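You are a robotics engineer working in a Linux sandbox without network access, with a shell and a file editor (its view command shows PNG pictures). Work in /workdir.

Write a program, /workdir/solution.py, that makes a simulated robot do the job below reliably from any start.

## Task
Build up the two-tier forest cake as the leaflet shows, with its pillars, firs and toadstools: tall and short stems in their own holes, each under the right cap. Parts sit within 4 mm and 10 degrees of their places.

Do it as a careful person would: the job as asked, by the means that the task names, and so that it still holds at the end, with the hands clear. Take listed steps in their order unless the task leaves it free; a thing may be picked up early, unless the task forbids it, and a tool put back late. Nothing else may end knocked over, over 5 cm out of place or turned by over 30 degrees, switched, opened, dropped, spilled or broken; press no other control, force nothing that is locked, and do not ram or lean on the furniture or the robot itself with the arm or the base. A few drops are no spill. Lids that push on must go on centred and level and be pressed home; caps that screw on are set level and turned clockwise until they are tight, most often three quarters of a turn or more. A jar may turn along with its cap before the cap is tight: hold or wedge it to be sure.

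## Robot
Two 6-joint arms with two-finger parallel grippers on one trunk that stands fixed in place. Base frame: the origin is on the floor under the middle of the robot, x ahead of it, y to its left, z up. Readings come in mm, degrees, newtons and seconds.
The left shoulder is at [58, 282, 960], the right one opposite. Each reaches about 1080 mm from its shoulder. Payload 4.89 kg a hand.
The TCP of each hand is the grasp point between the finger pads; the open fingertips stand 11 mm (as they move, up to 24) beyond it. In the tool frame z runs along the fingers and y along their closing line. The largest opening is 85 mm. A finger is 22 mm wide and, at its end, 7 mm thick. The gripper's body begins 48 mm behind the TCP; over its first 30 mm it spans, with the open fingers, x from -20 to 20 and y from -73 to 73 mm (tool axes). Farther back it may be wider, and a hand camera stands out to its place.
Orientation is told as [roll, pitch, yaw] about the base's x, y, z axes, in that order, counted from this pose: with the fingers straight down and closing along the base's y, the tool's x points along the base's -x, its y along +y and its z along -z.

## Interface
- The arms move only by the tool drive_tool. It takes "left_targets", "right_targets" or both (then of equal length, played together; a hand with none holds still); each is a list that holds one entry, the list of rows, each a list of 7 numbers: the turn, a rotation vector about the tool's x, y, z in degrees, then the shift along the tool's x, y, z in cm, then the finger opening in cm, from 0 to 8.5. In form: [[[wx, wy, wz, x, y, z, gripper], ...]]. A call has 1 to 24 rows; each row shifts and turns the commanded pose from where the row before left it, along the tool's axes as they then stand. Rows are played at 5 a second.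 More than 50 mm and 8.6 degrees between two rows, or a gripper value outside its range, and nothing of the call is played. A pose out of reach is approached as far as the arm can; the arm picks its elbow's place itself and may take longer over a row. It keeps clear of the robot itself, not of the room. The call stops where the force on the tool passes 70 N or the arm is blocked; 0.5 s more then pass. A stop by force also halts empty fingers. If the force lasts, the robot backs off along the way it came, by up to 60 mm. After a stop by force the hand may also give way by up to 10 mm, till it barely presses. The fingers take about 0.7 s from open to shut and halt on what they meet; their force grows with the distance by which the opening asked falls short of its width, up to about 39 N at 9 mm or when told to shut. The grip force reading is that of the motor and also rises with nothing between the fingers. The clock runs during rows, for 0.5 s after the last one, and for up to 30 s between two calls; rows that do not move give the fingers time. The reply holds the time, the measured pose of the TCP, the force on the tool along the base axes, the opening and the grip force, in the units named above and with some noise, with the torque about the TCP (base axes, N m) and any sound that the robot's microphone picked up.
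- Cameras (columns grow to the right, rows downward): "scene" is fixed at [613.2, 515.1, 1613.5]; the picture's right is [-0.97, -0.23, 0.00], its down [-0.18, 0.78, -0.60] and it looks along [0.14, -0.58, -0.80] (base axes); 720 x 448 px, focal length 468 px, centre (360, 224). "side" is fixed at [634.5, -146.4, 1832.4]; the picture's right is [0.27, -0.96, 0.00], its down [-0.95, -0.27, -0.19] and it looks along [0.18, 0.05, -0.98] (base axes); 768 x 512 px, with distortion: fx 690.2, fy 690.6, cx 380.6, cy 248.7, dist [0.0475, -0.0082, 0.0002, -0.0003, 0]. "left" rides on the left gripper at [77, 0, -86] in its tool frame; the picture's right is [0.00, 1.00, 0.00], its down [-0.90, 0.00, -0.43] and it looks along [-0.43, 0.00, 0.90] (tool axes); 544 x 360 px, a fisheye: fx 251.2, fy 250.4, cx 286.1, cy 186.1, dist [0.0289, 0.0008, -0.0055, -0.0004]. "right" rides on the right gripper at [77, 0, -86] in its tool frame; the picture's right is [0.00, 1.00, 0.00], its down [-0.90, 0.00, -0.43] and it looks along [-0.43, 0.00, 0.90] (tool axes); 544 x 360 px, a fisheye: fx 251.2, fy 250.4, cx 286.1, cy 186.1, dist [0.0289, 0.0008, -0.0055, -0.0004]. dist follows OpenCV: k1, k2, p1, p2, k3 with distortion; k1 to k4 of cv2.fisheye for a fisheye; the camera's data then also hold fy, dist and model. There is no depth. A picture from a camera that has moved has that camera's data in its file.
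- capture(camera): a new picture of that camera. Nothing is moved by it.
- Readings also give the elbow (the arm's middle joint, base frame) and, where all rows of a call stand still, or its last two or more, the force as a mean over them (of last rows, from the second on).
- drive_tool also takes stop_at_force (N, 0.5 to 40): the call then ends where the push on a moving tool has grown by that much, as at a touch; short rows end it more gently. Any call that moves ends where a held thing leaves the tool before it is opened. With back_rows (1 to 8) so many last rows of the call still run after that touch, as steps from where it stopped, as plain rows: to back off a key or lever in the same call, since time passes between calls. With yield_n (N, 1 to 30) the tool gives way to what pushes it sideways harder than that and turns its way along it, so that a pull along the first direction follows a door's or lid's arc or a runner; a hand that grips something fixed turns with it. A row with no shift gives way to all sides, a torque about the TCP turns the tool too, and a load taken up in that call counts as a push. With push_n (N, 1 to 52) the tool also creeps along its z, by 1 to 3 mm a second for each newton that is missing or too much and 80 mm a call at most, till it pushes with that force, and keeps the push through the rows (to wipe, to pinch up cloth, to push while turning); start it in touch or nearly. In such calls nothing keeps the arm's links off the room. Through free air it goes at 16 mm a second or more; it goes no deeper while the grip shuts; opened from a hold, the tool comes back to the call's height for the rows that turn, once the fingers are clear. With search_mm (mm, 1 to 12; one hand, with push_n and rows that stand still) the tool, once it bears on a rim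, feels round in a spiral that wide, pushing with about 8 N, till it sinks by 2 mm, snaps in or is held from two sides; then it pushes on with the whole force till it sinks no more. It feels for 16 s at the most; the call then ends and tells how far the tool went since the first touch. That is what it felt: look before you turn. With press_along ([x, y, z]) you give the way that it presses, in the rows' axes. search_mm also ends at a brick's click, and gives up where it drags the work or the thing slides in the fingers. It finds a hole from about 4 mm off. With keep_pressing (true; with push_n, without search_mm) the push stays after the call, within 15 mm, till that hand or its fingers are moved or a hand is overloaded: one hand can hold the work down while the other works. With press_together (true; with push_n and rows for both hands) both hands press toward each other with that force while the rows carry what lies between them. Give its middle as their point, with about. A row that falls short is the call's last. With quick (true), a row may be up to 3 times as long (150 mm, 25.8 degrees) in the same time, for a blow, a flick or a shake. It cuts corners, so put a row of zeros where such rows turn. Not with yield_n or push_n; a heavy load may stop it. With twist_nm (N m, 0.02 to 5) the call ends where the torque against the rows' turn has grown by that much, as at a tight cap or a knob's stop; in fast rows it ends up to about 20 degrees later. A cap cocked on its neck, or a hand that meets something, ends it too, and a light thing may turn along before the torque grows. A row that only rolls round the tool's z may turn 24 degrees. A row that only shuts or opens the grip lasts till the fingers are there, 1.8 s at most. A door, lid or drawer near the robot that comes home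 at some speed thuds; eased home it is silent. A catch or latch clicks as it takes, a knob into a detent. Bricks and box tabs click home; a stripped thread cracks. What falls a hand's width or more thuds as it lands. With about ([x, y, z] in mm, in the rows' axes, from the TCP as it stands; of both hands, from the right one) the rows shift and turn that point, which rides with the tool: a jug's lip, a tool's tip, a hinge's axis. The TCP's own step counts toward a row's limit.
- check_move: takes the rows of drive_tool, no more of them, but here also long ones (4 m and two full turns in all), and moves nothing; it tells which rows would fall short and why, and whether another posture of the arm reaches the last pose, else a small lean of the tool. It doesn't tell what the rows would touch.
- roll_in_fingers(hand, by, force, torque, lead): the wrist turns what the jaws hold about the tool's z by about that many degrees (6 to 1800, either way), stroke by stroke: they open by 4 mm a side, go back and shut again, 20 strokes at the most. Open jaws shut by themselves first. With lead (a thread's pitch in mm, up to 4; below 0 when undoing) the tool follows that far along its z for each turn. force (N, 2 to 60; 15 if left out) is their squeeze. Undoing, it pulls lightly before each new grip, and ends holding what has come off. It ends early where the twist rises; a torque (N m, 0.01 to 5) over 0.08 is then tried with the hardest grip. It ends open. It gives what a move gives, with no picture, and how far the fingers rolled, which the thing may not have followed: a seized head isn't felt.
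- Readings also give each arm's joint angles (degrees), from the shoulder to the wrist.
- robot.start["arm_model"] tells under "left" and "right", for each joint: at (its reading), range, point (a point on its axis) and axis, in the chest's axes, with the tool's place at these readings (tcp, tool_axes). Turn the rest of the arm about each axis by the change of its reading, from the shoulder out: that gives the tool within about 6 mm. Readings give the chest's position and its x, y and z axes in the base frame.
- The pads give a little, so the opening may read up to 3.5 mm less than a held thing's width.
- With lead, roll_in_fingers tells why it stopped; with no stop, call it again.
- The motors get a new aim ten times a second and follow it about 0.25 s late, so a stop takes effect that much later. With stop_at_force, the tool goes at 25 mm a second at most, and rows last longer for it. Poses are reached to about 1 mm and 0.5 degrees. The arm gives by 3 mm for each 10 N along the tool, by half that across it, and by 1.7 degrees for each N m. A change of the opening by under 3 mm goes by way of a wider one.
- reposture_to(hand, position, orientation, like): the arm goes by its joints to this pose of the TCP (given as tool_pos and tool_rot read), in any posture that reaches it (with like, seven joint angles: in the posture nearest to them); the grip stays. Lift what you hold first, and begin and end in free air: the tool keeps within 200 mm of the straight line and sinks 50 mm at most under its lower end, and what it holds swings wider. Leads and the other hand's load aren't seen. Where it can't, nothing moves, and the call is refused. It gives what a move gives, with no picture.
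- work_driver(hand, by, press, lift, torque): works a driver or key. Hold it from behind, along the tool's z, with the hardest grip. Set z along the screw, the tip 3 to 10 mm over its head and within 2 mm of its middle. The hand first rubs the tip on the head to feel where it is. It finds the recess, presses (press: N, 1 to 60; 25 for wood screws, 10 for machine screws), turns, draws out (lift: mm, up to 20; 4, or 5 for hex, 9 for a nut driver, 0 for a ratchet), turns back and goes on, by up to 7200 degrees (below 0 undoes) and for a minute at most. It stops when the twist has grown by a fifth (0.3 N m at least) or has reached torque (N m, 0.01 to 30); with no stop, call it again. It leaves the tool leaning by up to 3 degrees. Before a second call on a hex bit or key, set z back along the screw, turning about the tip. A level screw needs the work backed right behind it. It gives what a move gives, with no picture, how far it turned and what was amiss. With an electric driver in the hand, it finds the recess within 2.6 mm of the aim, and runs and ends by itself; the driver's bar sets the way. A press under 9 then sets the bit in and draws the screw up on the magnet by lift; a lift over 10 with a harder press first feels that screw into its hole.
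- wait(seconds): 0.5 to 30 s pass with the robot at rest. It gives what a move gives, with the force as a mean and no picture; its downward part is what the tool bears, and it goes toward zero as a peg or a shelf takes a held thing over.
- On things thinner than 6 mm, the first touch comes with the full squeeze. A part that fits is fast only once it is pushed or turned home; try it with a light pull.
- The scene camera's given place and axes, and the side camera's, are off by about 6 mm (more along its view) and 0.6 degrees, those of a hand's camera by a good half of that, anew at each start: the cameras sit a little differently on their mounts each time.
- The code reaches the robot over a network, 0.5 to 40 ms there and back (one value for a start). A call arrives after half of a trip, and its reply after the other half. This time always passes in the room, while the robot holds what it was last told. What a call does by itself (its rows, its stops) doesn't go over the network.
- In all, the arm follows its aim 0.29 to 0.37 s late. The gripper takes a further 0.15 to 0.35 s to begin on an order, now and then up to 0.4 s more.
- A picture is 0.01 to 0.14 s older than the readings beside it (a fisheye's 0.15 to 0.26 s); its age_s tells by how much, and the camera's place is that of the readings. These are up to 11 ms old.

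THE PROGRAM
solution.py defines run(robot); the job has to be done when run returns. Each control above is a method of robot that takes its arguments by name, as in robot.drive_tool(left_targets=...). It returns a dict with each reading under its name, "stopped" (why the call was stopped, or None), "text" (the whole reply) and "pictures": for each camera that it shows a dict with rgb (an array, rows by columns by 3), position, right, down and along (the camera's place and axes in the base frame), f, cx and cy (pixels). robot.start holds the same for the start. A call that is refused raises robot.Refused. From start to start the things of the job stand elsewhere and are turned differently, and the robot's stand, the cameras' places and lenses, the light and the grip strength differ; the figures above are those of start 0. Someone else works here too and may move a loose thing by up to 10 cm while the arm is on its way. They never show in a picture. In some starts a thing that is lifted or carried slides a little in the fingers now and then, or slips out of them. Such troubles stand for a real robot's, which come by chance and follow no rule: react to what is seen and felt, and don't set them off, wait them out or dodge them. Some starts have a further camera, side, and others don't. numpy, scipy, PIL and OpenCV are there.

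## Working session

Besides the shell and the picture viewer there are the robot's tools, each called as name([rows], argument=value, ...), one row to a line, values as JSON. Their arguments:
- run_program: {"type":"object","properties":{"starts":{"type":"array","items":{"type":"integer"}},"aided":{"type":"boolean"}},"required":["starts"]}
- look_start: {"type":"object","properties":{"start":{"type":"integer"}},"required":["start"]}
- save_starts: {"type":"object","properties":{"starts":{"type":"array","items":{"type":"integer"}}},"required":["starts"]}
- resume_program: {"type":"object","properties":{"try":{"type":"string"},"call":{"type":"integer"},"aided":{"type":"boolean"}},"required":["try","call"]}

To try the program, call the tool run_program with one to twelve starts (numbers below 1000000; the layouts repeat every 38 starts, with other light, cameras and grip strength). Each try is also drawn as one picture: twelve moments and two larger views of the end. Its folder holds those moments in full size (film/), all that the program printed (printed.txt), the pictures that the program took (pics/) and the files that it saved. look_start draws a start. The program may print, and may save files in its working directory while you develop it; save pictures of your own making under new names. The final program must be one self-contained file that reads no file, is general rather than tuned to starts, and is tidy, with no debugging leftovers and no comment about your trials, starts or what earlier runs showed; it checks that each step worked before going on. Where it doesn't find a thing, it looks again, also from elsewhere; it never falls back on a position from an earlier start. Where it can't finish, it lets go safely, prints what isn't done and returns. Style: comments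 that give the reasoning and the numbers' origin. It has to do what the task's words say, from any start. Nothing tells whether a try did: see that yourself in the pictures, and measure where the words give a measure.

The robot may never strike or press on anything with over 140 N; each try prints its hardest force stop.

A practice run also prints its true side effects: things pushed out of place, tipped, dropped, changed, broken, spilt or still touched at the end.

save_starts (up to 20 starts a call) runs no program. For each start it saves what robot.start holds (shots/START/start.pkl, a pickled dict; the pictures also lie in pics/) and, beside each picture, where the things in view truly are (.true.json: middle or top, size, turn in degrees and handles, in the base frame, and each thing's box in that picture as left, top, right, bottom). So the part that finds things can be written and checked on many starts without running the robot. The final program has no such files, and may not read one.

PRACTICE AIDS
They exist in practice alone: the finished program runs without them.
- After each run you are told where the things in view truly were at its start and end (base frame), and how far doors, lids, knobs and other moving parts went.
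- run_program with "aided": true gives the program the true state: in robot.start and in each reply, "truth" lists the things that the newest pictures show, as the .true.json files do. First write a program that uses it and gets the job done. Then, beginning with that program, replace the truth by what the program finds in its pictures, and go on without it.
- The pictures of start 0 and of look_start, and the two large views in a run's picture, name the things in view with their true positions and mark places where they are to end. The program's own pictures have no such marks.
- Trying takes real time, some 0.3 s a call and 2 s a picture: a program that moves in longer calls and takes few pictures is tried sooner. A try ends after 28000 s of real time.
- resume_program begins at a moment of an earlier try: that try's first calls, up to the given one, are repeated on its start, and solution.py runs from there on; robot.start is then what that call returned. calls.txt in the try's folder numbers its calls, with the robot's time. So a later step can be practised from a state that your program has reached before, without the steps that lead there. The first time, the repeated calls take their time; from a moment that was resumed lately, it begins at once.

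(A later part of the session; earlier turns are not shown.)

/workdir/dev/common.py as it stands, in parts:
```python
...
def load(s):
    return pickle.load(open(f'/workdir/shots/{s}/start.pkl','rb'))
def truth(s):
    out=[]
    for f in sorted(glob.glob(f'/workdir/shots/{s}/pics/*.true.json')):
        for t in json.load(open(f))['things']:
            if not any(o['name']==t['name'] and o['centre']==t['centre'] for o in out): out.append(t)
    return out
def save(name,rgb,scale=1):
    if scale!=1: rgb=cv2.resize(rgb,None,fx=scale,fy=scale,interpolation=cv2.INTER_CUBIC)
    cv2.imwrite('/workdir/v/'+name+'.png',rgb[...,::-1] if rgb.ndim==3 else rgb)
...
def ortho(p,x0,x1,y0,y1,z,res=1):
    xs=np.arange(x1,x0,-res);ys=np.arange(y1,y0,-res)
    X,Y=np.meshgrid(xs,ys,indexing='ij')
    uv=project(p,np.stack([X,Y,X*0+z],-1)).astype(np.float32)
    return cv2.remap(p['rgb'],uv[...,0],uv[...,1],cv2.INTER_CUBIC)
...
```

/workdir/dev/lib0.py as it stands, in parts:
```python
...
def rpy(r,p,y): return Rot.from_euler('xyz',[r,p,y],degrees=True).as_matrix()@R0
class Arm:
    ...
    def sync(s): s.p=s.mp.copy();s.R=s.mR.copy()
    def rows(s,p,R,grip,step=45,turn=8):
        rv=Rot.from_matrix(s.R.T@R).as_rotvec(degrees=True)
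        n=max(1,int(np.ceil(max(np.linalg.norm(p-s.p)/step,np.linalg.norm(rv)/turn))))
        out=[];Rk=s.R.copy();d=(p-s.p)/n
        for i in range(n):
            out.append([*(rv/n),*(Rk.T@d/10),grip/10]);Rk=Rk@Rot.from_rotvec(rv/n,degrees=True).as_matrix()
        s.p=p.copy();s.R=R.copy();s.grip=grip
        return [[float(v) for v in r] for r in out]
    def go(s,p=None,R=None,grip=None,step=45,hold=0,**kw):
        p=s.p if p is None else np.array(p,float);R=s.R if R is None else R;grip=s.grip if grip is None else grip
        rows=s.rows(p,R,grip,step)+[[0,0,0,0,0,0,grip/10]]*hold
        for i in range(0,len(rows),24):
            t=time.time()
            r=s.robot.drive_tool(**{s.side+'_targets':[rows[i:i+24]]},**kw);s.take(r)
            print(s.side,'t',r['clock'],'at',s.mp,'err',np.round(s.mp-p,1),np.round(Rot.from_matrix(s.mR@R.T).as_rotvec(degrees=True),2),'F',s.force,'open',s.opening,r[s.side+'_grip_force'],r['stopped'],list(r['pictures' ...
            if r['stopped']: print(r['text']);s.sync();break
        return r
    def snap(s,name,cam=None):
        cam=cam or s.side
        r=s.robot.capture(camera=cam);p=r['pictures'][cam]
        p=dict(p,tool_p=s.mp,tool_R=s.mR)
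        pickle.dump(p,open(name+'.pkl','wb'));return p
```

run_program(starts=[0], aided=true)

```text
start 0: the program ran to its end; ended at 13 s after 12 calls; force stops 0; side effects: none; picture: runs/003_start0/film.png
truly, at the start (base frame, mm): forest cake middle [828.0, -118.0, 780.0], turned 2.0 degrees; cake pillar middle [898.0, 230.0, 801.0], turned -90.0 degrees; cake pillar middle [898.0, 180.0, 801.0], turned -90.0 degrees; cake pillar middle [898.0, 130.0, 801.0], turned -90.0 degrees; cake pillar middle [898.0, 80.0, 801.0], turned -90.0 degrees; small cake tier middle [913.0, -388.0, 791.0], turned 65.0 degrees; tall toadstool stem middle [798.0, 180.0, 788.0], turned -90.0 degrees; red toadstool cap middle [758.0, -317.0, 756.0], turned 76.0 degrees; short toadstool stem middle [738.0, 288.0, 761.0], turned -96.0 degrees; yellow toadstool cap middle [657.0, -398.0, 759.0], turned -83.0 degrees; short toadstool stem middle [748.0, 80.0, 777.0], turned -90.0 degrees; brown toadstool cap middle [732.0, -454.0, 758.0], turned -83.0 degrees; tall toadstool stem middle [798.0, 80.0, 788.0], turned -90.0 degrees; yellow toadstool cap middle [664.0, -462.0, 759.0], turned -83.0 degrees; short toadstool stem middle [748.0, 130.0, 777.0], turned -90.0 degrees; brown toadstool cap middle [649.0, -335.0, 758.0], turned -83.0 degrees
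truly, at the end (base frame, mm): forest cake middle [828.0, -118.0, 780.0], turned 2.0 degrees; cake pillar middle [898.0, 230.0, 801.0], turned -90.0 degrees; cake pillar middle [898.0, 180.0, 801.0], turned -90.0 degrees; cake pillar middle [898.0, 130.0, 801.0], turned -90.0 degrees; cake pillar middle [898.0, 80.0, 801.0], turned -90.0 degrees; small cake tier middle [913.0, -388.0, 791.0], turned 65.0 degrees; tall toadstool stem middle [798.0, 180.0, 788.0], turned -90.0 degrees; red toadstool cap middle [758.0, -317.0, 756.0], turned 76.0 degrees; short toadstool stem middle [738.0, 288.0, 761.0], turned -96.0 degrees; yellow toadstool cap middle [657.0, -398.0, 759.0], turned -83.0 degrees; short toadstool stem middle [748.0, 80.0, 777.0], turned -90.0 degrees; brown toadstool cap middle [732.0, -454.0, 758.0], turned -83.0 degrees; tall toadstool stem middle [798.0, 80.0, 788.0], turned -90.0 degrees; yellow toadstool cap middle [664.0, -462.0, 759.0], turned -83.0 degrees; short toadstool stem middle [748.0, 130.0, 777.0], turned -90.0 degrees; brown toadstool cap middle [649.0, -335.0, 758.0], turned -83.0 degrees
delattr__', '__dict__', '__dir__', '__doc__', '__eq__', '__firstlineno__', '__format__', '__ge__', '__getattr__', '__getattribute__', '__getstate__', '__gt__', '__hash__', '__init__', '__init_subclass__', '__le__', '__lt__', '__module__', '__ne__', '__new__', '__reduce__', '__reduce_ex__', '__repr__', '__setattr__', '__sizeof__', '__static_attributes__', '__str__', '__subclasshook__', '__weakref__', '_answer', '_n', 'start']
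right t 2.0 at [ 649.2 -250.7 1100.8] err [-0.8 -0.7  0.8] [0. 0. 0.] F [-0.4  0.5 -0.2] open 85.1 0.1 None []
clock: 2.0
left_tool_pos: [595.6, 276.9, 1046.1]
left_tool_rot: [0.0, 0.0, 0.0]
left_force: [0.2, -0.5, 0.1]
left_torque: [0.0, 0.0, -0.01]
left_opening: 85.2
left_grip_force: 0.0
left_joint angles: [1.0, 7.7, 0.0, 96.1, 103.7, 90.0, 0.9]
left_elbow: [116.4, 410.5, 1380.8]
right_tool_pos: [649.2, -250.7, 1100.8]
right_tool_rot: [0.0, 0.0, -0.1]
right_force: [-0.4, 0.5, -0.2]
right_torque: [0.02, -0.03, 0.03]
right_opening: 85.1
right_grip_force: 0.1
right_joint angles: [3.4, 14.6, 0.0, 79.5, 94.2, 90.0, 3.5]
right_elbow: [164.3, -410.3, 1372.6]
right joints allow a turn about the tool's z of: [170.0, -170.0]
chest position: [0.1, 0.0, 960.1]
chest axes: [[1.0, 0.0, 0.0], [0.0, 1.0, 0.0], [0.0, 0.0, 1.0]] dict_keys(['stopped', 'text', 'clock', 'left_tool_pos', 'left_tool_rot', 'left_force', 'left_torque', 'left_opening', 'left_grip_force', 'left_joint angles', 'left_elbow', 'right_tool_pos', 'right_tool_rot', 'right_force', 'right_torque', 'right_opening', 'right_grip_force', 'right_joint angles', 'right_elbow', "right joints allow a turn about the tool's z of", 'chest position', 'chest axes', 'truth', 'pictures'])
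taken
[1014.89053392 -230.         1028.81227384]
right t 5.7 at [1014.  -232.3 1025.2] err [-0.9 -2.3 -3.6] [ 0.07 -0.1  -0.13] F [0.1 0.1 0. ] open 85.1 0.0 None []
[1095.40489182 -130.         1047.40945081]
right t 7.1 at [1072.3 -160.5 1038.1] err [-23.1 -30.5  -9.3] [ 0.    1.07 -0.1 ] F [-0.6  0.1  0.4] open 85.1 0.1 None []
[1095.40489182 -330.         1047.40945081]
right t 9.1 at [1072.5 -360.3 1040.9] err [-22.9 -30.3  -6.5] [0.07 1.07 0.07] F [0.4 0.1 0.8] open 85.1 0.0 None []
[1061.89410442 -330.          931.63259977]
right t 10.7 at [1036.5 -359.3  925.1] err [-25.4 -29.3  -6.5] [-0.09  1.03  0.14] F [ 0.  -0.2  0.7] open 85.1 0.0 None []
[1061.89410442 -130.          931.63259977]
right t 12.7 at [1037.8 -159.6  922.5] err [-24.1 -29.6  -9.1] [-0.09  1.03  0.14] F [0.2 0.3 0.6] open 85.1 0.1 None []
```

```bash
cd /workdir; ls runs/003_start0 runs/003_start0/*/; cat runs/003_start0/calls.txt | cut -c1-200; cd dev; python3 -c "
from common import *
ims=[pickle.load(open(glob.glob('../runs/003_start0/**/leaf%d.pkl'%k,recursive=True)[0],'rb'))['rgb'][::-1,::-1] for k in range(5)]
save('a',np.vstack([np.hstack(ims[1:3]),np.hstack([ims[4],ims[3]])]),1.8)
save('b',ims[0],2.5)
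"
```

```text
runs/003_start0:
calls.txt
film
film.png
leaf0.pkl
leaf1.pkl
leaf2.pkl
leaf3.pkl
leaf4.pkl
pics
printed.txt
solution.py

runs/003_start0/film/:
00_0s.png
01_0s.png
02_6s.png
03_6s.png
04_6s.png
05_6s.png
06_11s.png
07_11s.png
08_11s.png
09_11s.png
10_13s.png
11_13s.png

runs/003_start0/pics/:
000_left.json
000_left.png
000_right.json
000_right.png
000_scene.json
000_scene.png
000_side.json
000_side.png
002_right.json
002_right.png
005_right.json
005_right.png
007_right.json
007_right.png
009_right.json
009_right.png
012_right.json
012_right.png
014_right.json
014_right.png
1 2.0 s drive_tool
2 2.0 s capture
3 5.7 s drive_tool
4 5.7 s capture
5 7.1 s drive_tool
6 7.1 s capture
7 9.1 s drive_tool
8 9.1 s capture
9 10.7 s drive_tool
10 10.7 s capture
11 12.7 s drive_tool
12 12.7 s capture
```

View /workdir/v/a.png

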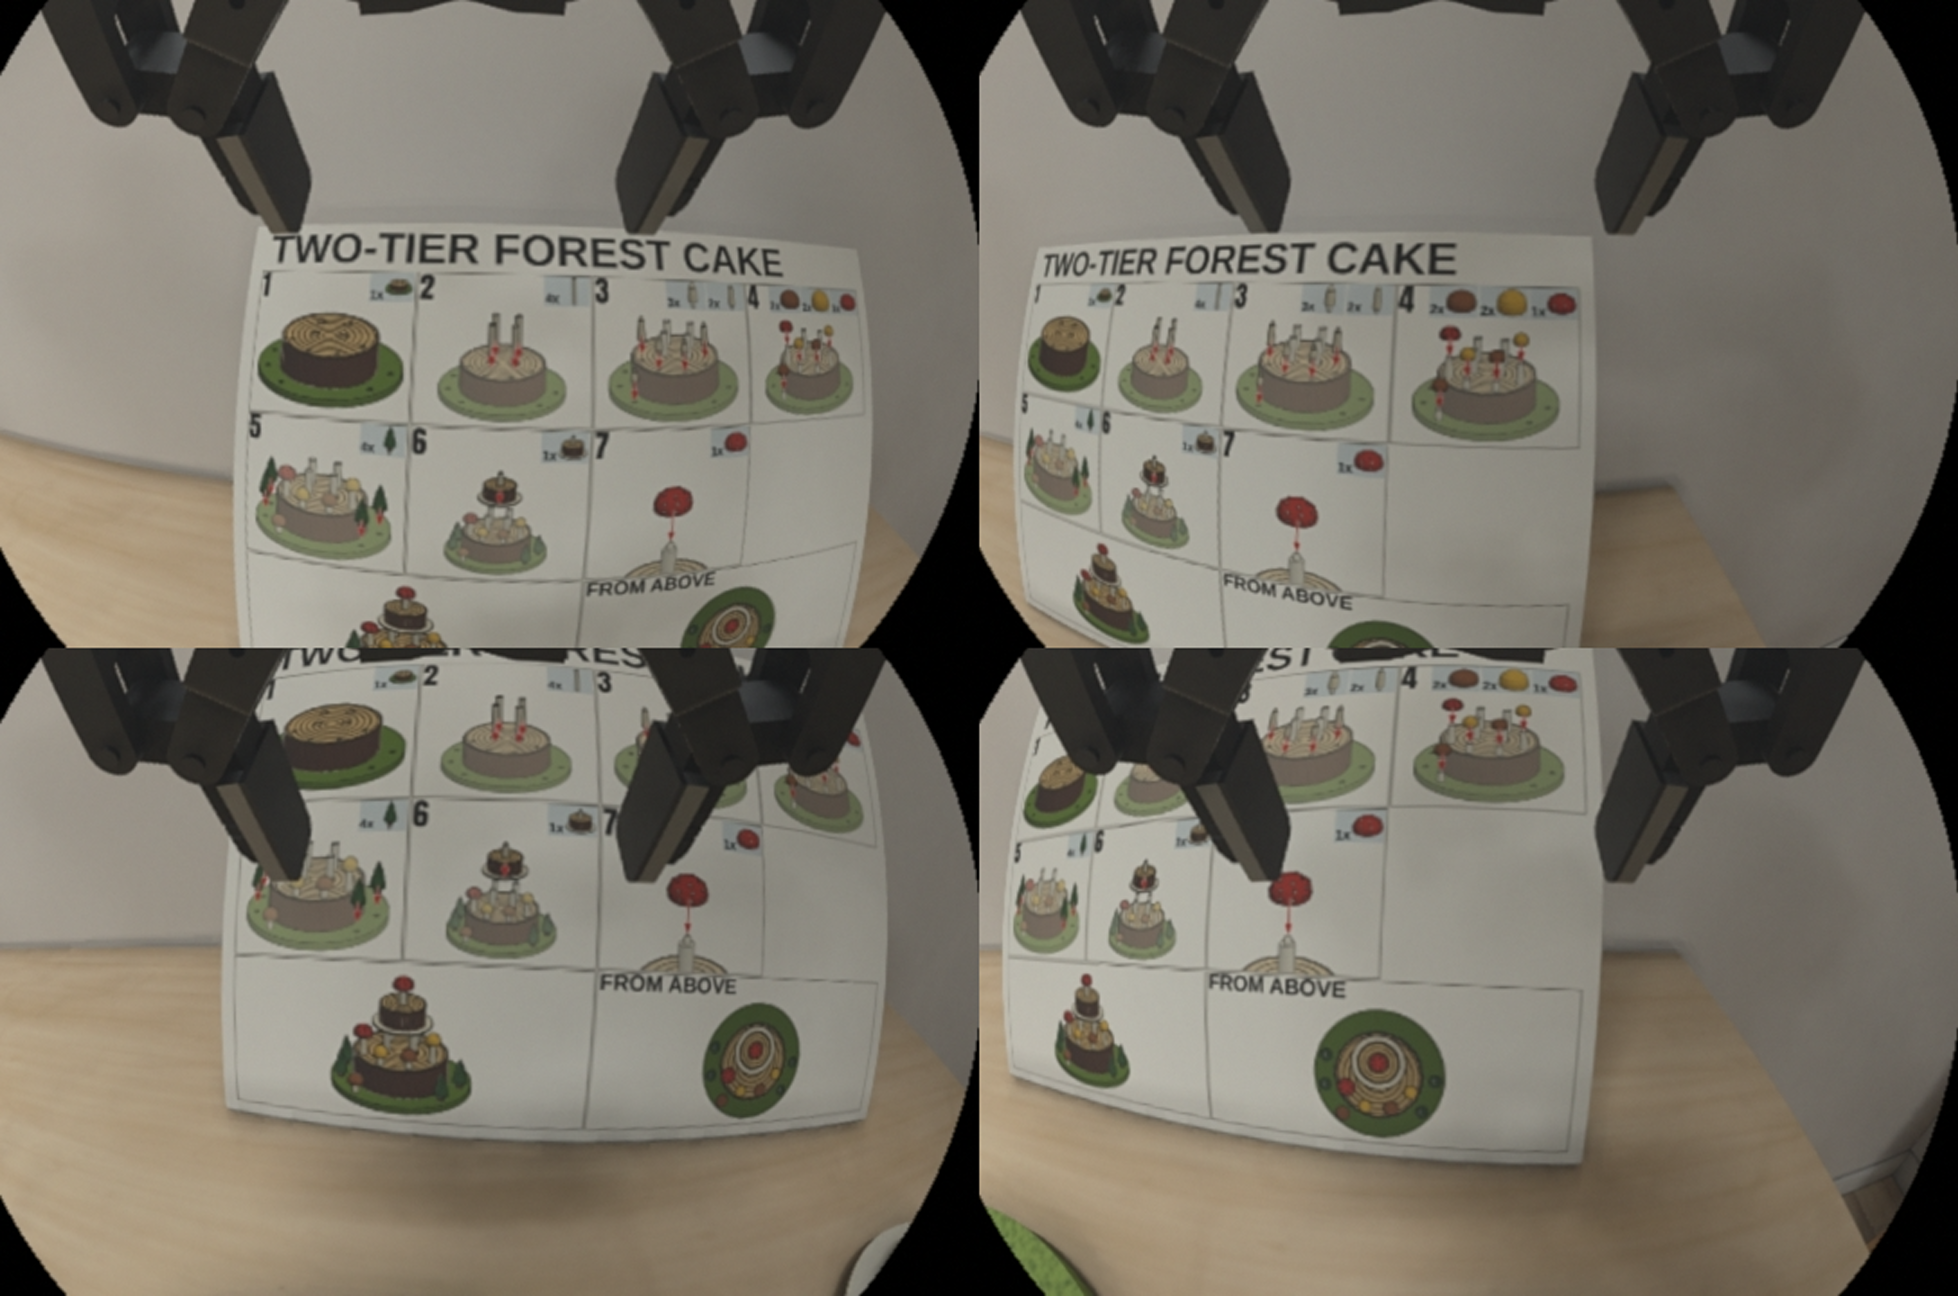

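```bash
cd /workdir; python3 - <<'E'
s=open('dev/lib0.py').read()
s=s.replace("        rows=s.rows(p,R,grip,step)","        if np.linalg.norm(s.p-s.mp)>4: s.sync()\n        rows=s.rows(p,R,grip,step)")
s=s.replace("            if r['stopped']:","            if np.linalg.norm(s.mp-p)>4 and i+24>=len(rows): print([l for l in r['text'].split('\\n') if not l.startswith(('left_','right_','chest','clock'))])\n            if r['stopped']:")
open('dev/lib0.py','w').write(s)
E
cat dev/lib0.py > solution.py; cat >> solution.py <<'E'
def run(robot):
    L=Arm(robot,'left');A=Arm(robot,'right')
    A.go([650,-250,1100])
    # convention test: large turn with shift
    A.go([900,-250,1050],rpy(0,-45,0),hold=3)
    A.go([900,-250,1050],rpy(0,-45,40),hold=3)
    A.go([700,-150,1050],rpy(0,0,0),hold=3)
    k=0
    for p in [[1020,-300,950],[1085,-270,985],[1085,-360,985],[1040,-330,860],[1005,-320,815],[1015,-130,815],[1060,-80,900]]:
        A.go(p,rpy(0,-55,0),hold=3);A.snap('leaf%d'%k);k+=1
    A.go([900,-250,1050])
E
```

```text
(no output)
```

```bash
cd /workdir; cat dev/lib0.py > solution.py; cat >> solution.py <<'E'
def run(robot):
    L=Arm(robot,'left');A=Arm(robot,'right')
    A.go([650,-250,1100])
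    A.go([900,-250,1050],rpy(0,-45,0),hold=3)
    A.go([900,-250,1050],rpy(0,-45,40),hold=3)
    A.go([700,-150,1050],rpy(0,0,0),hold=3)
    k=0
    for p,a in [([1020,-300,1000],55),([1140,-270,975],65),([1140,-370,975],65),([1065,-330,850],30),([1080,-130,850],35),([1115,-90,915],55)]:
        A.go(p,rpy(0,-a,0),hold=3);A.snap('leaf%d'%k);k+=1
    A.go([900,-250,1050])
E
```

```text
(no output)
```

run_program(starts=[0])

```text
start 0: the program ran to its end; ended at 23 s after 17 calls; force stops 0; side effects: none; picture: runs/004_start0/film.png
truly, at the start (base frame, mm): forest cake middle [828.0, -118.0, 780.0], turned 2.0 degrees; cake pillar middle [898.0, 230.0, 801.0], turned -90.0 degrees; cake pillar middle [898.0, 180.0, 801.0], turned -90.0 degrees; cake pillar middle [898.0, 130.0, 801.0], turned -90.0 degrees; cake pillar middle [898.0, 80.0, 801.0], turned -90.0 degrees; small cake tier middle [913.0, -388.0, 791.0], turned 65.0 degrees; tall toadstool stem middle [798.0, 180.0, 788.0], turned -90.0 degrees; red toadstool cap middle [758.0, -317.0, 756.0], turned 76.0 degrees; short toadstool stem middle [738.0, 288.0, 761.0], turned -96.0 degrees; yellow toadstool cap middle [657.0, -398.0, 759.0], turned -83.0 degrees; short toadstool stem middle [748.0, 80.0, 777.0], turned -90.0 degrees; brown toadstool cap middle [732.0, -454.0, 758.0], turned -83.0 degrees; tall toadstool stem middle [798.0, 80.0, 788.0], turned -90.0 degrees; yellow toadstool cap middle [664.0, -462.0, 759.0], turned -83.0 degrees; short toadstool stem middle [748.0, 130.0, 777.0], turned -90.0 degrees; brown toadstool cap middle [649.0, -335.0, 758.0], turned -83.0 degrees
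truly, at the end (base frame, mm): forest cake middle [828.0, -118.0, 780.0], turned 2.0 degrees; cake pillar middle [898.0, 230.0, 801.0], turned -90.0 degrees; cake pillar middle [898.0, 180.0, 801.0], turned -90.0 degrees; cake pillar middle [898.0, 130.0, 801.0], turned -90.0 degrees; cake pillar middle [898.0, 80.0, 801.0], turned -90.0 degrees; small cake tier middle [913.0, -388.0, 791.0], turned 65.0 degrees; tall toadstool stem middle [798.0, 180.0, 788.0], turned -90.0 degrees; red toadstool cap middle [758.0, -317.0, 756.0], turned 76.0 degrees; short toadstool stem middle [738.0, 288.0, 761.0], turned -96.0 degrees; yellow toadstool cap middle [657.0, -398.0, 759.0], turned -83.0 degrees; short toadstool stem middle [748.0, 80.0, 777.0], turned -90.0 degrees; brown toadstool cap middle [732.0, -454.0, 758.0], turned -83.0 degrees; tall toadstool stem middle [798.0, 80.0, 788.0], turned -90.0 degrees; yellow toadstool cap middle [664.0, -462.0, 759.0], turned -83.0 degrees; short toadstool stem middle [748.0, 130.0, 777.0], turned -90.0 degrees; brown toadstool cap middle [649.0, -335.0, 758.0], turned -83.0 degrees
right t 1.4 at [ 649.7 -249.5 1100.4] err [-0.3  0.5  0.4] [0.  0.1 0.1] F [-0.2  0.5 -0.3] open 85.1 0.1 None []
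right t 3.7 at [ 897.9 -251.  1051.5] err [-2.1 -1.   1.5] [0.21 0.2  0.01] F [-1.   0.5  0.2] open 85.1 0.1 None []
right t 6.1 at [ 899.5 -249.3 1050.2] err [-0.5  0.7  0.2] [ 0.25 -0.18 -0.03] F [-0.5  0.1 -0.2] open 85.1 0.1 None []
right t 8.9 at [ 698.2 -148.6 1049.1] err [-1.8  1.4 -0.9] [-0.2  0.1  0.1] F [ 0.5  0.1 -0.7] open 85.1 0.1 None []
right t 11.7 at [1021.7 -300.9 1000.9] err [ 1.7 -0.9  0.9] [0.06 0.1  0.08] F [-0.1 -0.1  0.2] open 85.1 0.1 None []
right t 13.8 at [1135.9 -274.1  977.8] err [-4.1 -4.1  2.8] [-0.   0.6  0.1] F [-0.6  0.5 -0.7] open 85.1 0.1 None []
['right hand out of reach, approached as far as the arm can: row 3 (row 3: joint 3 at its end (1 is at the shoulder); short by 6.0 mm and 0.0 degrees)', "right joints allow a turn about the tool's z of: [170.0, -170.0]"]
right t 16.4 at [1141.  -369.3  971.9] err [ 1.   0.7 -3.1] [0.08 0.1  0.18] F [ 0.3 -0.4  0. ] open 85.1 0.1 None []
right t 18.6 at [1065.  -326.3  849.6] err [ 0.   3.7 -0.4] [-0.09 -0.1  -0.05] F [-0.7  0.6  0.3] open 85.1 0.1 None []
right t 20.2 at [1073.1 -184.2  847.7] err [ -6.9 -54.2  -2.3] [0.08 1.1  0.06] F [0.2 1.1 0.8] open 85.1 0.1 None []
['right hand out of reach, approached as far as the arm can: row 4 (row 4: joint 3 at its end (1 is at the shoulder); short by 18.0 mm and 0.0 degrees)', "right joints allow a turn about the tool's z of: [170.0, -180.0]"]
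right t 21.1 at [1077.9 -169.4  859.1] err [-37.1 -79.4 -55.9] [-0.08 17.5   0.03] F [ 0.4 -0.1 -0.5] open 85.1 0.1 None []
['right hand out of reach, approached as far as the arm can: row 1 (row 1: joint 3 at its end (1 is at the shoulder); short by 21.0 mm and 3.0 degrees)', "right joints allow a turn about the tool's z of: [170.0, -180.0]"]
right t 23.5 at [ 897.  -248.8 1050. ] err [-3.   1.2  0. ] [ 0.17 -0.1   0.15] F [ 0.3 -0.5  0.3] open 85.1 0.1 None []
```

```bash
cd /workdir/dev; python3 -c "
from common import *
ims=[pickle.load(open('../runs/004_start0/leaf%d.pkl'%k,'rb'))['rgb'][::-1,::-1] for k in range(6)]
c=lambda i,y:ims[i][y:y+230,130:420]
save('a',np.vstack([np.hstack([c(1,90),c(2,90)]),np.hstack([c(3,110),c(4,110)])]),3.3)
"
```

```text
(no output)
```

View /workdir/v/a.png

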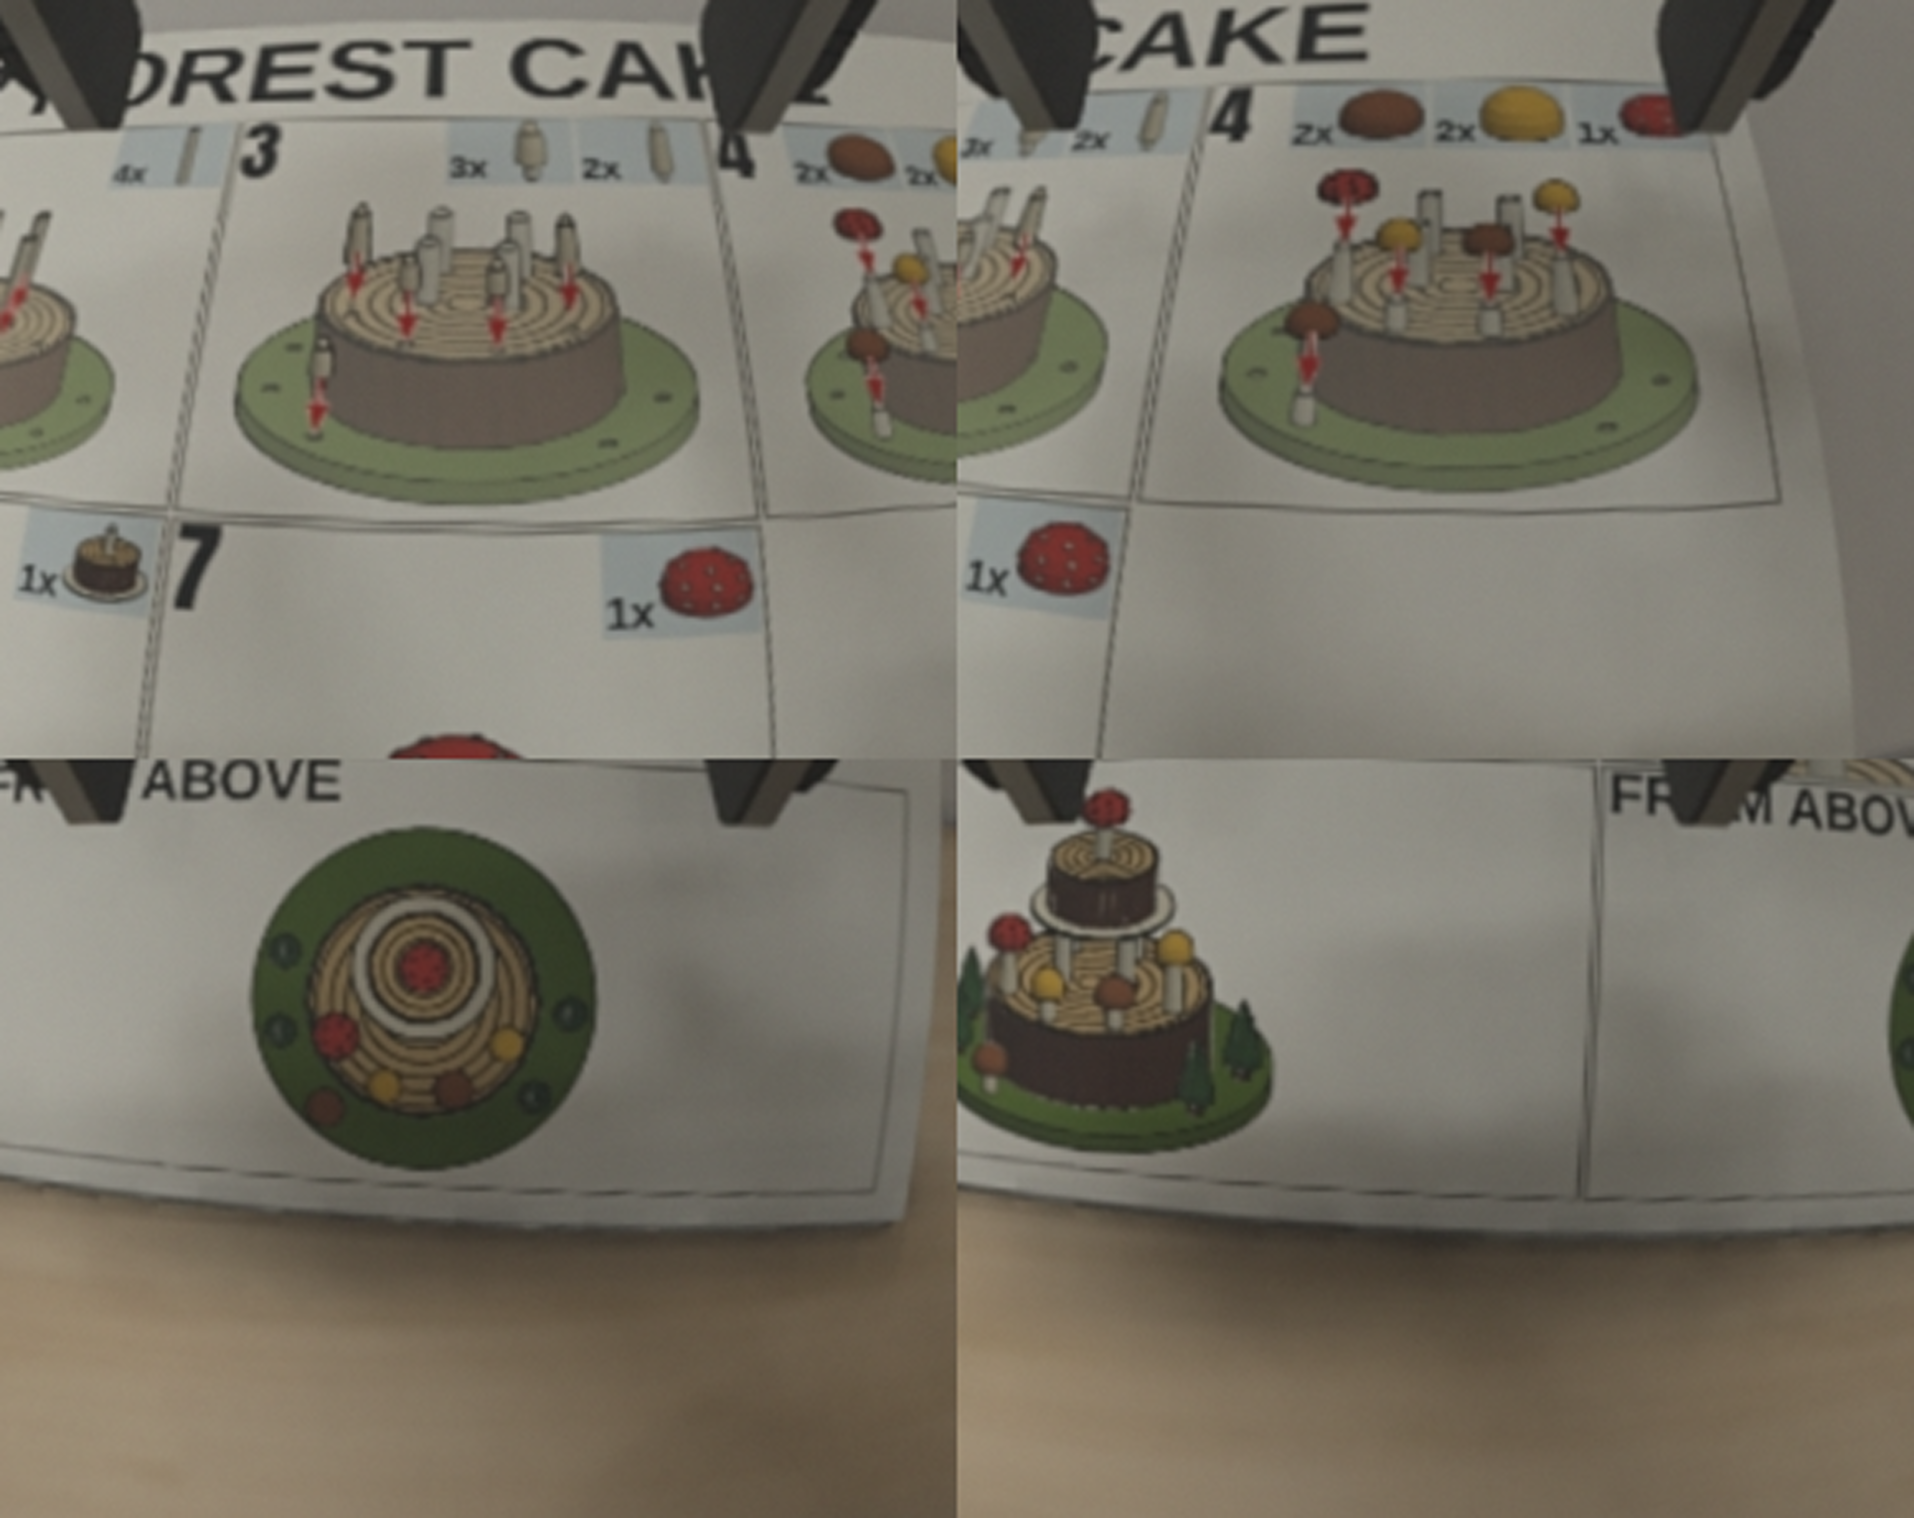

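```bash
cd /workdir/dev; python3 -c "
from common import *
ims=[]
for s in range(38):
    st=load(s); c=[t for t in truth(s) if t['name']=='forest cake'][0]['centre']
    best=None
    for cam in ('side','scene'):
        p=st['pictures'][cam]
        im=ortho(p,c[0]+170,c[0]+520,c[1]-400,c[1]+150,790,1.0)
        f=im.astype(float);g=cv2.GaussianBlur(((f[...,1]-f[...,0])/(f.sum(2)+30)>0.02).astype(np.float32),(0,0),3)>0.4
        cs,_=cv2.findContours(cv2.morphologyEx(g.astype(np.uint8),cv2.MORPH_CLOSE,np.ones((9,9))),0,2)
        cs=[cv2.boundingRect(cv2.convexHull(k)) for k in cs if cv2.contourArea(cv2.convexHull(k))>1500]
        cs=[b for b in cs if b[1]+b[3]>max(q[1]+q[3] for q in cs)-70]
        if cs:
            b=max(cs,key=lambda b:b[0]); o=cv2.getRectSubPix(im,(100,100),(b[0]+b[2]/2,b[1]+b[3]/2))
        else: o=np.zeros((100,100,3),np.uint8)
        o=cv2.resize(o,(150,150),interpolation=cv2.INTER_CUBIC);o=np.clip(o*(200/max(30,np.percentile(o,95))),0,255).astype(np.uint8)
        cv2.putText(o,str(s),(2,14),0,.5,(255,0,255),1);ims.append(o)
ims+=[ims[0]*0]*4
save('a',np.vstack([np.hstack(ims[i:i+10]) for i in range(0,80,10)]))
for t in sorted(truth(34),key=lambda t:t['name']): print('  ',[v for k,v in t.items() if k!='box'])
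"
```

```text
   ['brown toadstool cap', [757.0, -447.0, 758.0], [35.0, 35.0, 20.0], -78.0, 0, [748.0, 768.0]]
   ['brown toadstool cap', [665.0, -336.0, 758.0], [35.0, 35.0, 20.0], -78.0, 0, [748.0, 768.0]]
   ['cake pillar', [955.0, 275.0, 801.0], [16.0, 16.0, 115.0], -104.0, 0, [744.0, 859.0]]
   ['cake pillar', [943.0, 227.0, 801.0], [16.0, 16.0, 115.0], -104.0, 0, [744.0, 859.0]]
   ['cake pillar', [931.0, 178.0, 801.0], [16.0, 16.0, 115.0], -104.0, 0, [744.0, 859.0]]
   ['cake pillar', [919.0, 130.0, 801.0], [16.0, 16.0, 115.0], -104.0, 0, [744.0, 859.0]]
   ['forest cake', [826.0, -93.0, 780.0], [300.0, 300.0, 81.0], -98.0, 0, [740.0, 821.0]]
   ['red toadstool cap', [731.0, -322.0, 758.0], [42.0, 42.0, 21.0], -78.0, 0, [748.0, 769.0]]
   ['short toadstool stem', [709.0, 292.0, 761.0], [16.0, 16.0, 42.0], 100.0, 0, [740.0, 782.0]]
   ['short toadstool stem', [718.0, 172.0, 747.0], [16.0, 16.0, 42.0], -92.0, 93, [736.0, 758.0]]
   ['short toadstool stem', [786.0, 215.0, 777.0], [16.0, 16.0, 42.0], -104.0, 0, [756.0, 798.0]]
   ['small cake tier', [904.0, -366.0, 791.0], [126.0, 126.0, 102.0], -118.0, 0, [740.0, 842.0]]
   ['tall toadstool stem', [846.0, 251.0, 788.0], [18.0, 18.0, 65.0], -104.0, 0, [756.0, 821.0]]
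   ['tall toadstool stem', [784.0, 95.0, 748.0], [18.0, 18.0, 65.0], 1.0, 94, [734.0, 761.0]]
   ['yellow toadstool cap', [678.0, -398.0, 759.0], [31.0, 31.0, 22.0], -78.0, 0, [748.0, 770.0]]
   ['yellow toadstool cap', [707.0, -496.0, 757.0], [31.0, 31.0, 22.0], -1.0, 30, [738.0, 776.0]]
```

View /workdir/v/a.png

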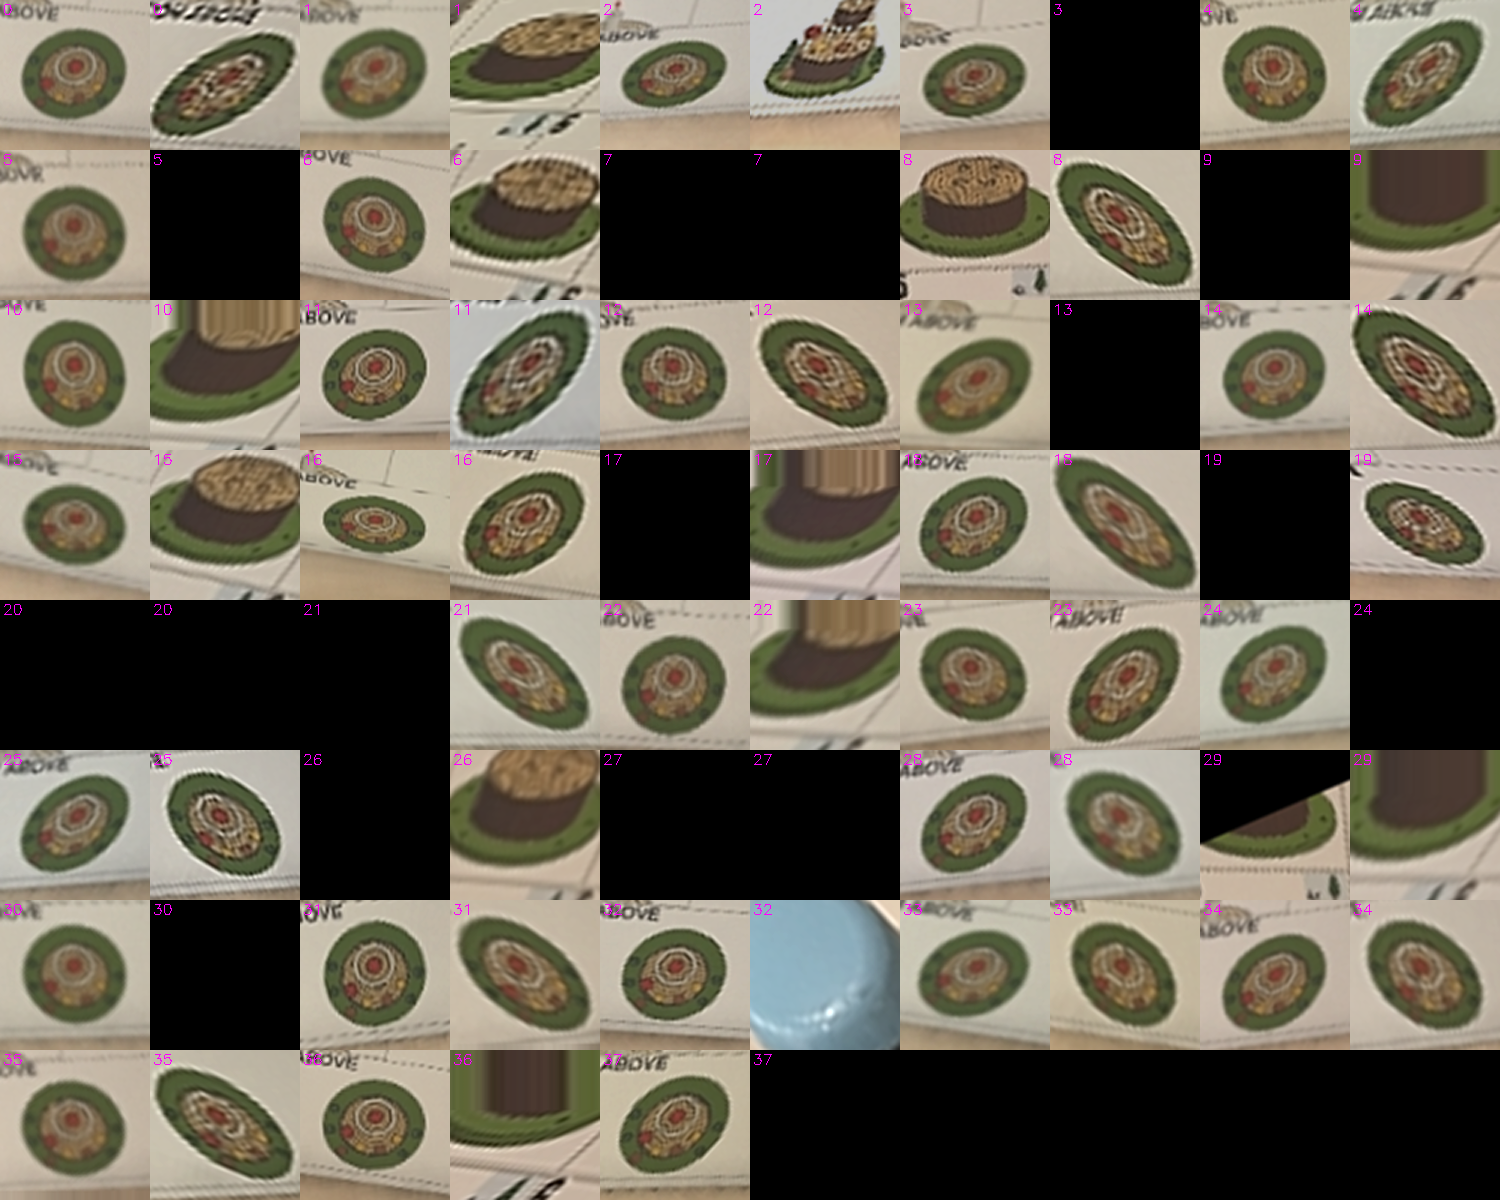

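```bash
cd /workdir; cat dev/lib0.py > solution.py; cat >> solution.py <<'E'
def run(robot):
    L=Arm(robot,'left');A=Arm(robot,'right')
    def fix(a,p,R,n=2,**kw):
        a.sync();a.go(p,R,**kw)
        for i in range(n):
            a.sync();a.go(p,R)
    # accuracy
    L.go([700,250,1000]);L.go();L.go(hold=3);L.go([700.5,250,1000]);L.go([701,250,1000]);L.go([701.5,250,1000]);L.go([701,250,1000]);L.go([701,250.5,1000]);L.go([701,250.5,990]);L.go([701,250.5,1000])
    fix(L,[800,200,950],rpy(0,0,0),3);L.snap('l0')
    fix(L,[790,120,850],rpy(0,0,0),0);L.snap('l1')
    fix(L,[720,175,800],rpy(0,0,0),0);L.snap('l2')
    fix(L,[720,175,900],rpy(0,0,0),0)
    fix(L,[900,410,900],rpy(0,0,0),0);L.snap('l3')
    fix(L,[900,395,810],rpy(0,0,0),0);L.snap('l4')
    fix(L,[900,395,900],rpy(0,0,0),0)
    fix(L,[690,292,880],rpy(0,-45,0),0)
    fix(L,[690,292,795],rpy(0,-45,0),0);L.snap('l5')
    fix(L,[770,230,840],rpy(0,-45,0),0);L.snap('l6')
    fix(L,[870,230,890],rpy(0,-45,0),0);L.snap('l7')
    fix(L,[700,230,1000],rpy(0,0,0),0)
    fix(A,[700,-380,900],rpy(0,0,0),0);A.snap('r0')
    fix(A,[700,-400,820],rpy(0,-45,0),0);A.snap('r1')
    fix(A,[820,-366,830],rpy(0,-45,0),0);A.snap('r2')
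    fix(A,[830,-366,900],rpy(0,-25,0),0);A.snap('r3')
    fix(A,[820,-100,950],rpy(0,0,0),0);A.snap('r4')
    fix(A,[790,-100,880],rpy(0,0,0),0);A.snap('r5')
    # look at the other gripper
    fix(A,[650,-50,1000],rpy(0,0,0),0)
    fix(A,[700,30,1060],rpy(0,-64,90),0);A.snap('g0')
    L.go(grip=16,hold=4);A.snap('g1');L.snap('f16')
    L.go(grip=0,hold=4);L.snap('f0')
    L.go(R=rpy(0,0,90),grip=30,hold=4);A.snap('g2');L.snap('f30')
    L.go(grip=85,hold=4);A.snap('g3')
E
```

```text
(no output)
```

run_program(starts=[34], aided=true)

```text
start 34: the program ran to its end; ended at 54 s after 58 calls; force stops 0; side effects: none; picture: runs/005_start34/film.png
truly, at the start (base frame, mm): forest cake middle [826.0, -93.0, 780.0], turned -98.0 degrees; cake pillar middle [955.0, 275.0, 801.0], turned -104.0 degrees; cake pillar middle [943.0, 227.0, 801.0], turned -104.0 degrees; cake pillar middle [931.0, 178.0, 801.0], turned -104.0 degrees; cake pillar middle [919.0, 130.0, 801.0], turned -104.0 degrees; small cake tier middle [904.0, -366.0, 791.0], turned -118.0 degrees; tall toadstool stem middle [846.0, 251.0, 788.0], turned -104.0 degrees; red toadstool cap middle [731.0, -322.0, 758.0], turned -78.0 degrees; short toadstool stem middle [709.0, 292.0, 761.0], turned 100.0 degrees; yellow toadstool cap middle [678.0, -398.0, 759.0], turned -78.0 degrees; short toadstool stem middle [718.0, 172.0, 747.0], turned -92.0 degrees; brown toadstool cap middle [757.0, -447.0, 758.0], turned -78.0 degrees; tall toadstool stem middle [784.0, 95.0, 748.0], turned 1.0 degrees; yellow toadstool cap middle [707.0, -496.0, 757.0], turned -1.0 degrees; short toadstool stem middle [786.0, 215.0, 777.0], turned -104.0 degrees; brown toadstool cap middle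 [665.0, -336.0, 758.0], turned -78.0 degrees
truly, at the end (base frame, mm): forest cake middle [826.0, -93.0, 780.0], turned -98.0 degrees; cake pillar middle [955.0, 275.0, 801.0], turned -104.0 degrees; cake pillar middle [943.0, 227.0, 801.0], turned -104.0 degrees; cake pillar middle [931.0, 178.0, 801.0], turned -104.0 degrees; cake pillar middle [919.0, 130.0, 801.0], turned -104.0 degrees; small cake tier middle [904.0, -366.0, 791.0], turned -118.0 degrees; tall toadstool stem middle [846.0, 251.0, 788.0], turned -104.0 degrees; red toadstool cap middle [731.0, -322.0, 758.0], turned -78.0 degrees; short toadstool stem middle [709.0, 292.0, 761.0], turned 100.0 degrees; yellow toadstool cap middle [678.0, -398.0, 759.0], turned -78.0 degrees; short toadstool stem middle [697.0, 260.0, 748.0], turned -154.0 degrees; brown toadstool cap middle [757.0, -447.0, 758.0], turned -78.0 degrees; tall toadstool stem middle [784.0, 95.0, 748.0], turned 1.0 degrees; yellow toadstool cap middle [707.0, -496.0, 757.0], turned -1.0 degrees; short toadstool stem middle [786.0, 215.0, 777.0], turned -104.0 degrees; brown toadstool cap middle [665.0, -336.0, 758.0], turned -78.0 degrees
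 err [ 0.1 -0.7 -0.1] [-0.1 -0.1 -0. ] F [0.2 0.9 0.8] open 85.1 0.0 None []
left t 16.4 at [720.2 174.1 901.5] err [ 0.2 -0.9  1.5] [0.  0.1 0. ] F [ 0.  -0.2 -0.3] open 85.1 0.1 None []
left t 18.4 at [901.  410.5 900.2] err [1.  0.5 0.2] [-0.1  0.2 -0.1] F [ 0.7 -0.3  0.6] open 85.1 0.0 None []
left t 19.8 at [899.2 395.  806.9] err [-0.8  0.  -3.1] [ 0.1 -0.3 -0.1] F [ 0.1 -0.1 -0.1] open 85.1 0.2 None []
left t 21.0 at [901.6 394.  900.1] err [ 1.6 -1.   0.1] [-0.   0.2  0.5] F [-0.1  0.6 -0.2] open 85.1 0.0 None []
left t 23.0 at [688.1 293.  879.4] err [-1.9  1.  -0.6] [ 0.07  0.1  -0.13] F [ 0.2 -0.2 -1. ] open 85.1 0.1 None []
left t 24.1 at [691.7 291.8 794.1] err [ 1.7 -0.2 -0.9] [-0.14 -0.2  -0.04] F [ 0.   0.1 -0.4] open 85.1 0.0 None []
left t 25.3 at [770.4 230.2 841.1] err [0.4 0.2 1.1] [-0.14 -0.1  -0.04] F [-0.2  0.   0.6] open 85.1 0.0 None []
left t 26.6 at [868.2 232.3 890.6] err [-1.8  2.3  0.6] [ 0.14  0.5  -0.06] F [ 0.2 -0.1  0.1] open 85.1 0.1 None []
left t 28.6 at [ 699.8  227.9 1000.3] err [-0.2 -2.1  0.3] [-0.  -0.5 -0.1] F [-0.9  0.7 -0.4] open 85.1 0.0 None []
right t 30.4 at [ 699.2 -378.8  897.8] err [-0.8  1.2 -2.2] [ 0.1  0.2 -0. ] F [-0.4 -0.4  0.8] open 85.4 0.2 None []
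right t 32.2 at [ 698.4 -401.1  822.9] err [-1.6 -1.1  2.9] [-0.07  0.1  -0.27] F [-0.3  0.6  0.4] open 85.4 0.1 None []
right t 33.4 at [ 823.3 -366.4  828.3] err [ 3.3 -0.4 -1.7] [-0.21 -0.2   0.39] F [0.5 1.2 0. ] open 85.4 0.0 None []
right t 34.6 at [ 827.3 -365.4  900.8] err [-2.7  0.6  0.8] [ 0.09 -0.2  -0.16] F [0.6 0.5 0.6] open 85.4 0.0 None []
right t 36.8 at [820.5 -99.4 951.8] err [0.5 0.6 1.8] [0.  0.1 0. ] F [-0.3 -0.7 -0.9] open 85.4 0.0 None []
right t 37.8 at [791.1 -98.4 879.1] err [ 1.1  1.6 -0.9] [ 0.1  0.1 -0. ] F [-0.5  0.2  0.5] open 85.4 0.0 None []
right t 39.6 at [ 651.3  -51.5 1000.5] err [ 1.3 -1.5  0.5] [0.1 0.  0. ] F [ 0.7  0.1 -0.4] open 85.4 0.0 None []
right t 43.0 at [ 699.1   29.6 1059.3] err [-0.9 -0.4 -0.7] [ 0.   -0.09 -0.08] F [ 0.7 -0.2  0.9] open 85.4 0.1 None []
left t 45.8 at [699.6 227.8 999.9] err [-0.4 -2.2 -0.1] [-0.  -0.4 -0.1] F [-0.5  0.2  0.1] open 16.2 0.1 None []
left t 47.9 at [699.7 227.8 999.9] err [-0.3 -2.2 -0.1] [-0.  -0.4 -0.1] F [ 0.2 -0.3 -0.3] open 0.0 28.4 None []
left t 51.7 at [700.5 227.4 998.3] err [ 0.5 -2.6 -1.7] [ 0.1 -0.1 -0. ] F [-0.7  0.1 -0.7] open 30.1 0.0 None []
left t 54.3 at [700.5 227.4 998.3] err [ 0.5 -2.6 -1.7] [ 0.1 -0.1 -0. ] F [-0.7  0.1  0.2] open 84.8 0.1 None []
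```

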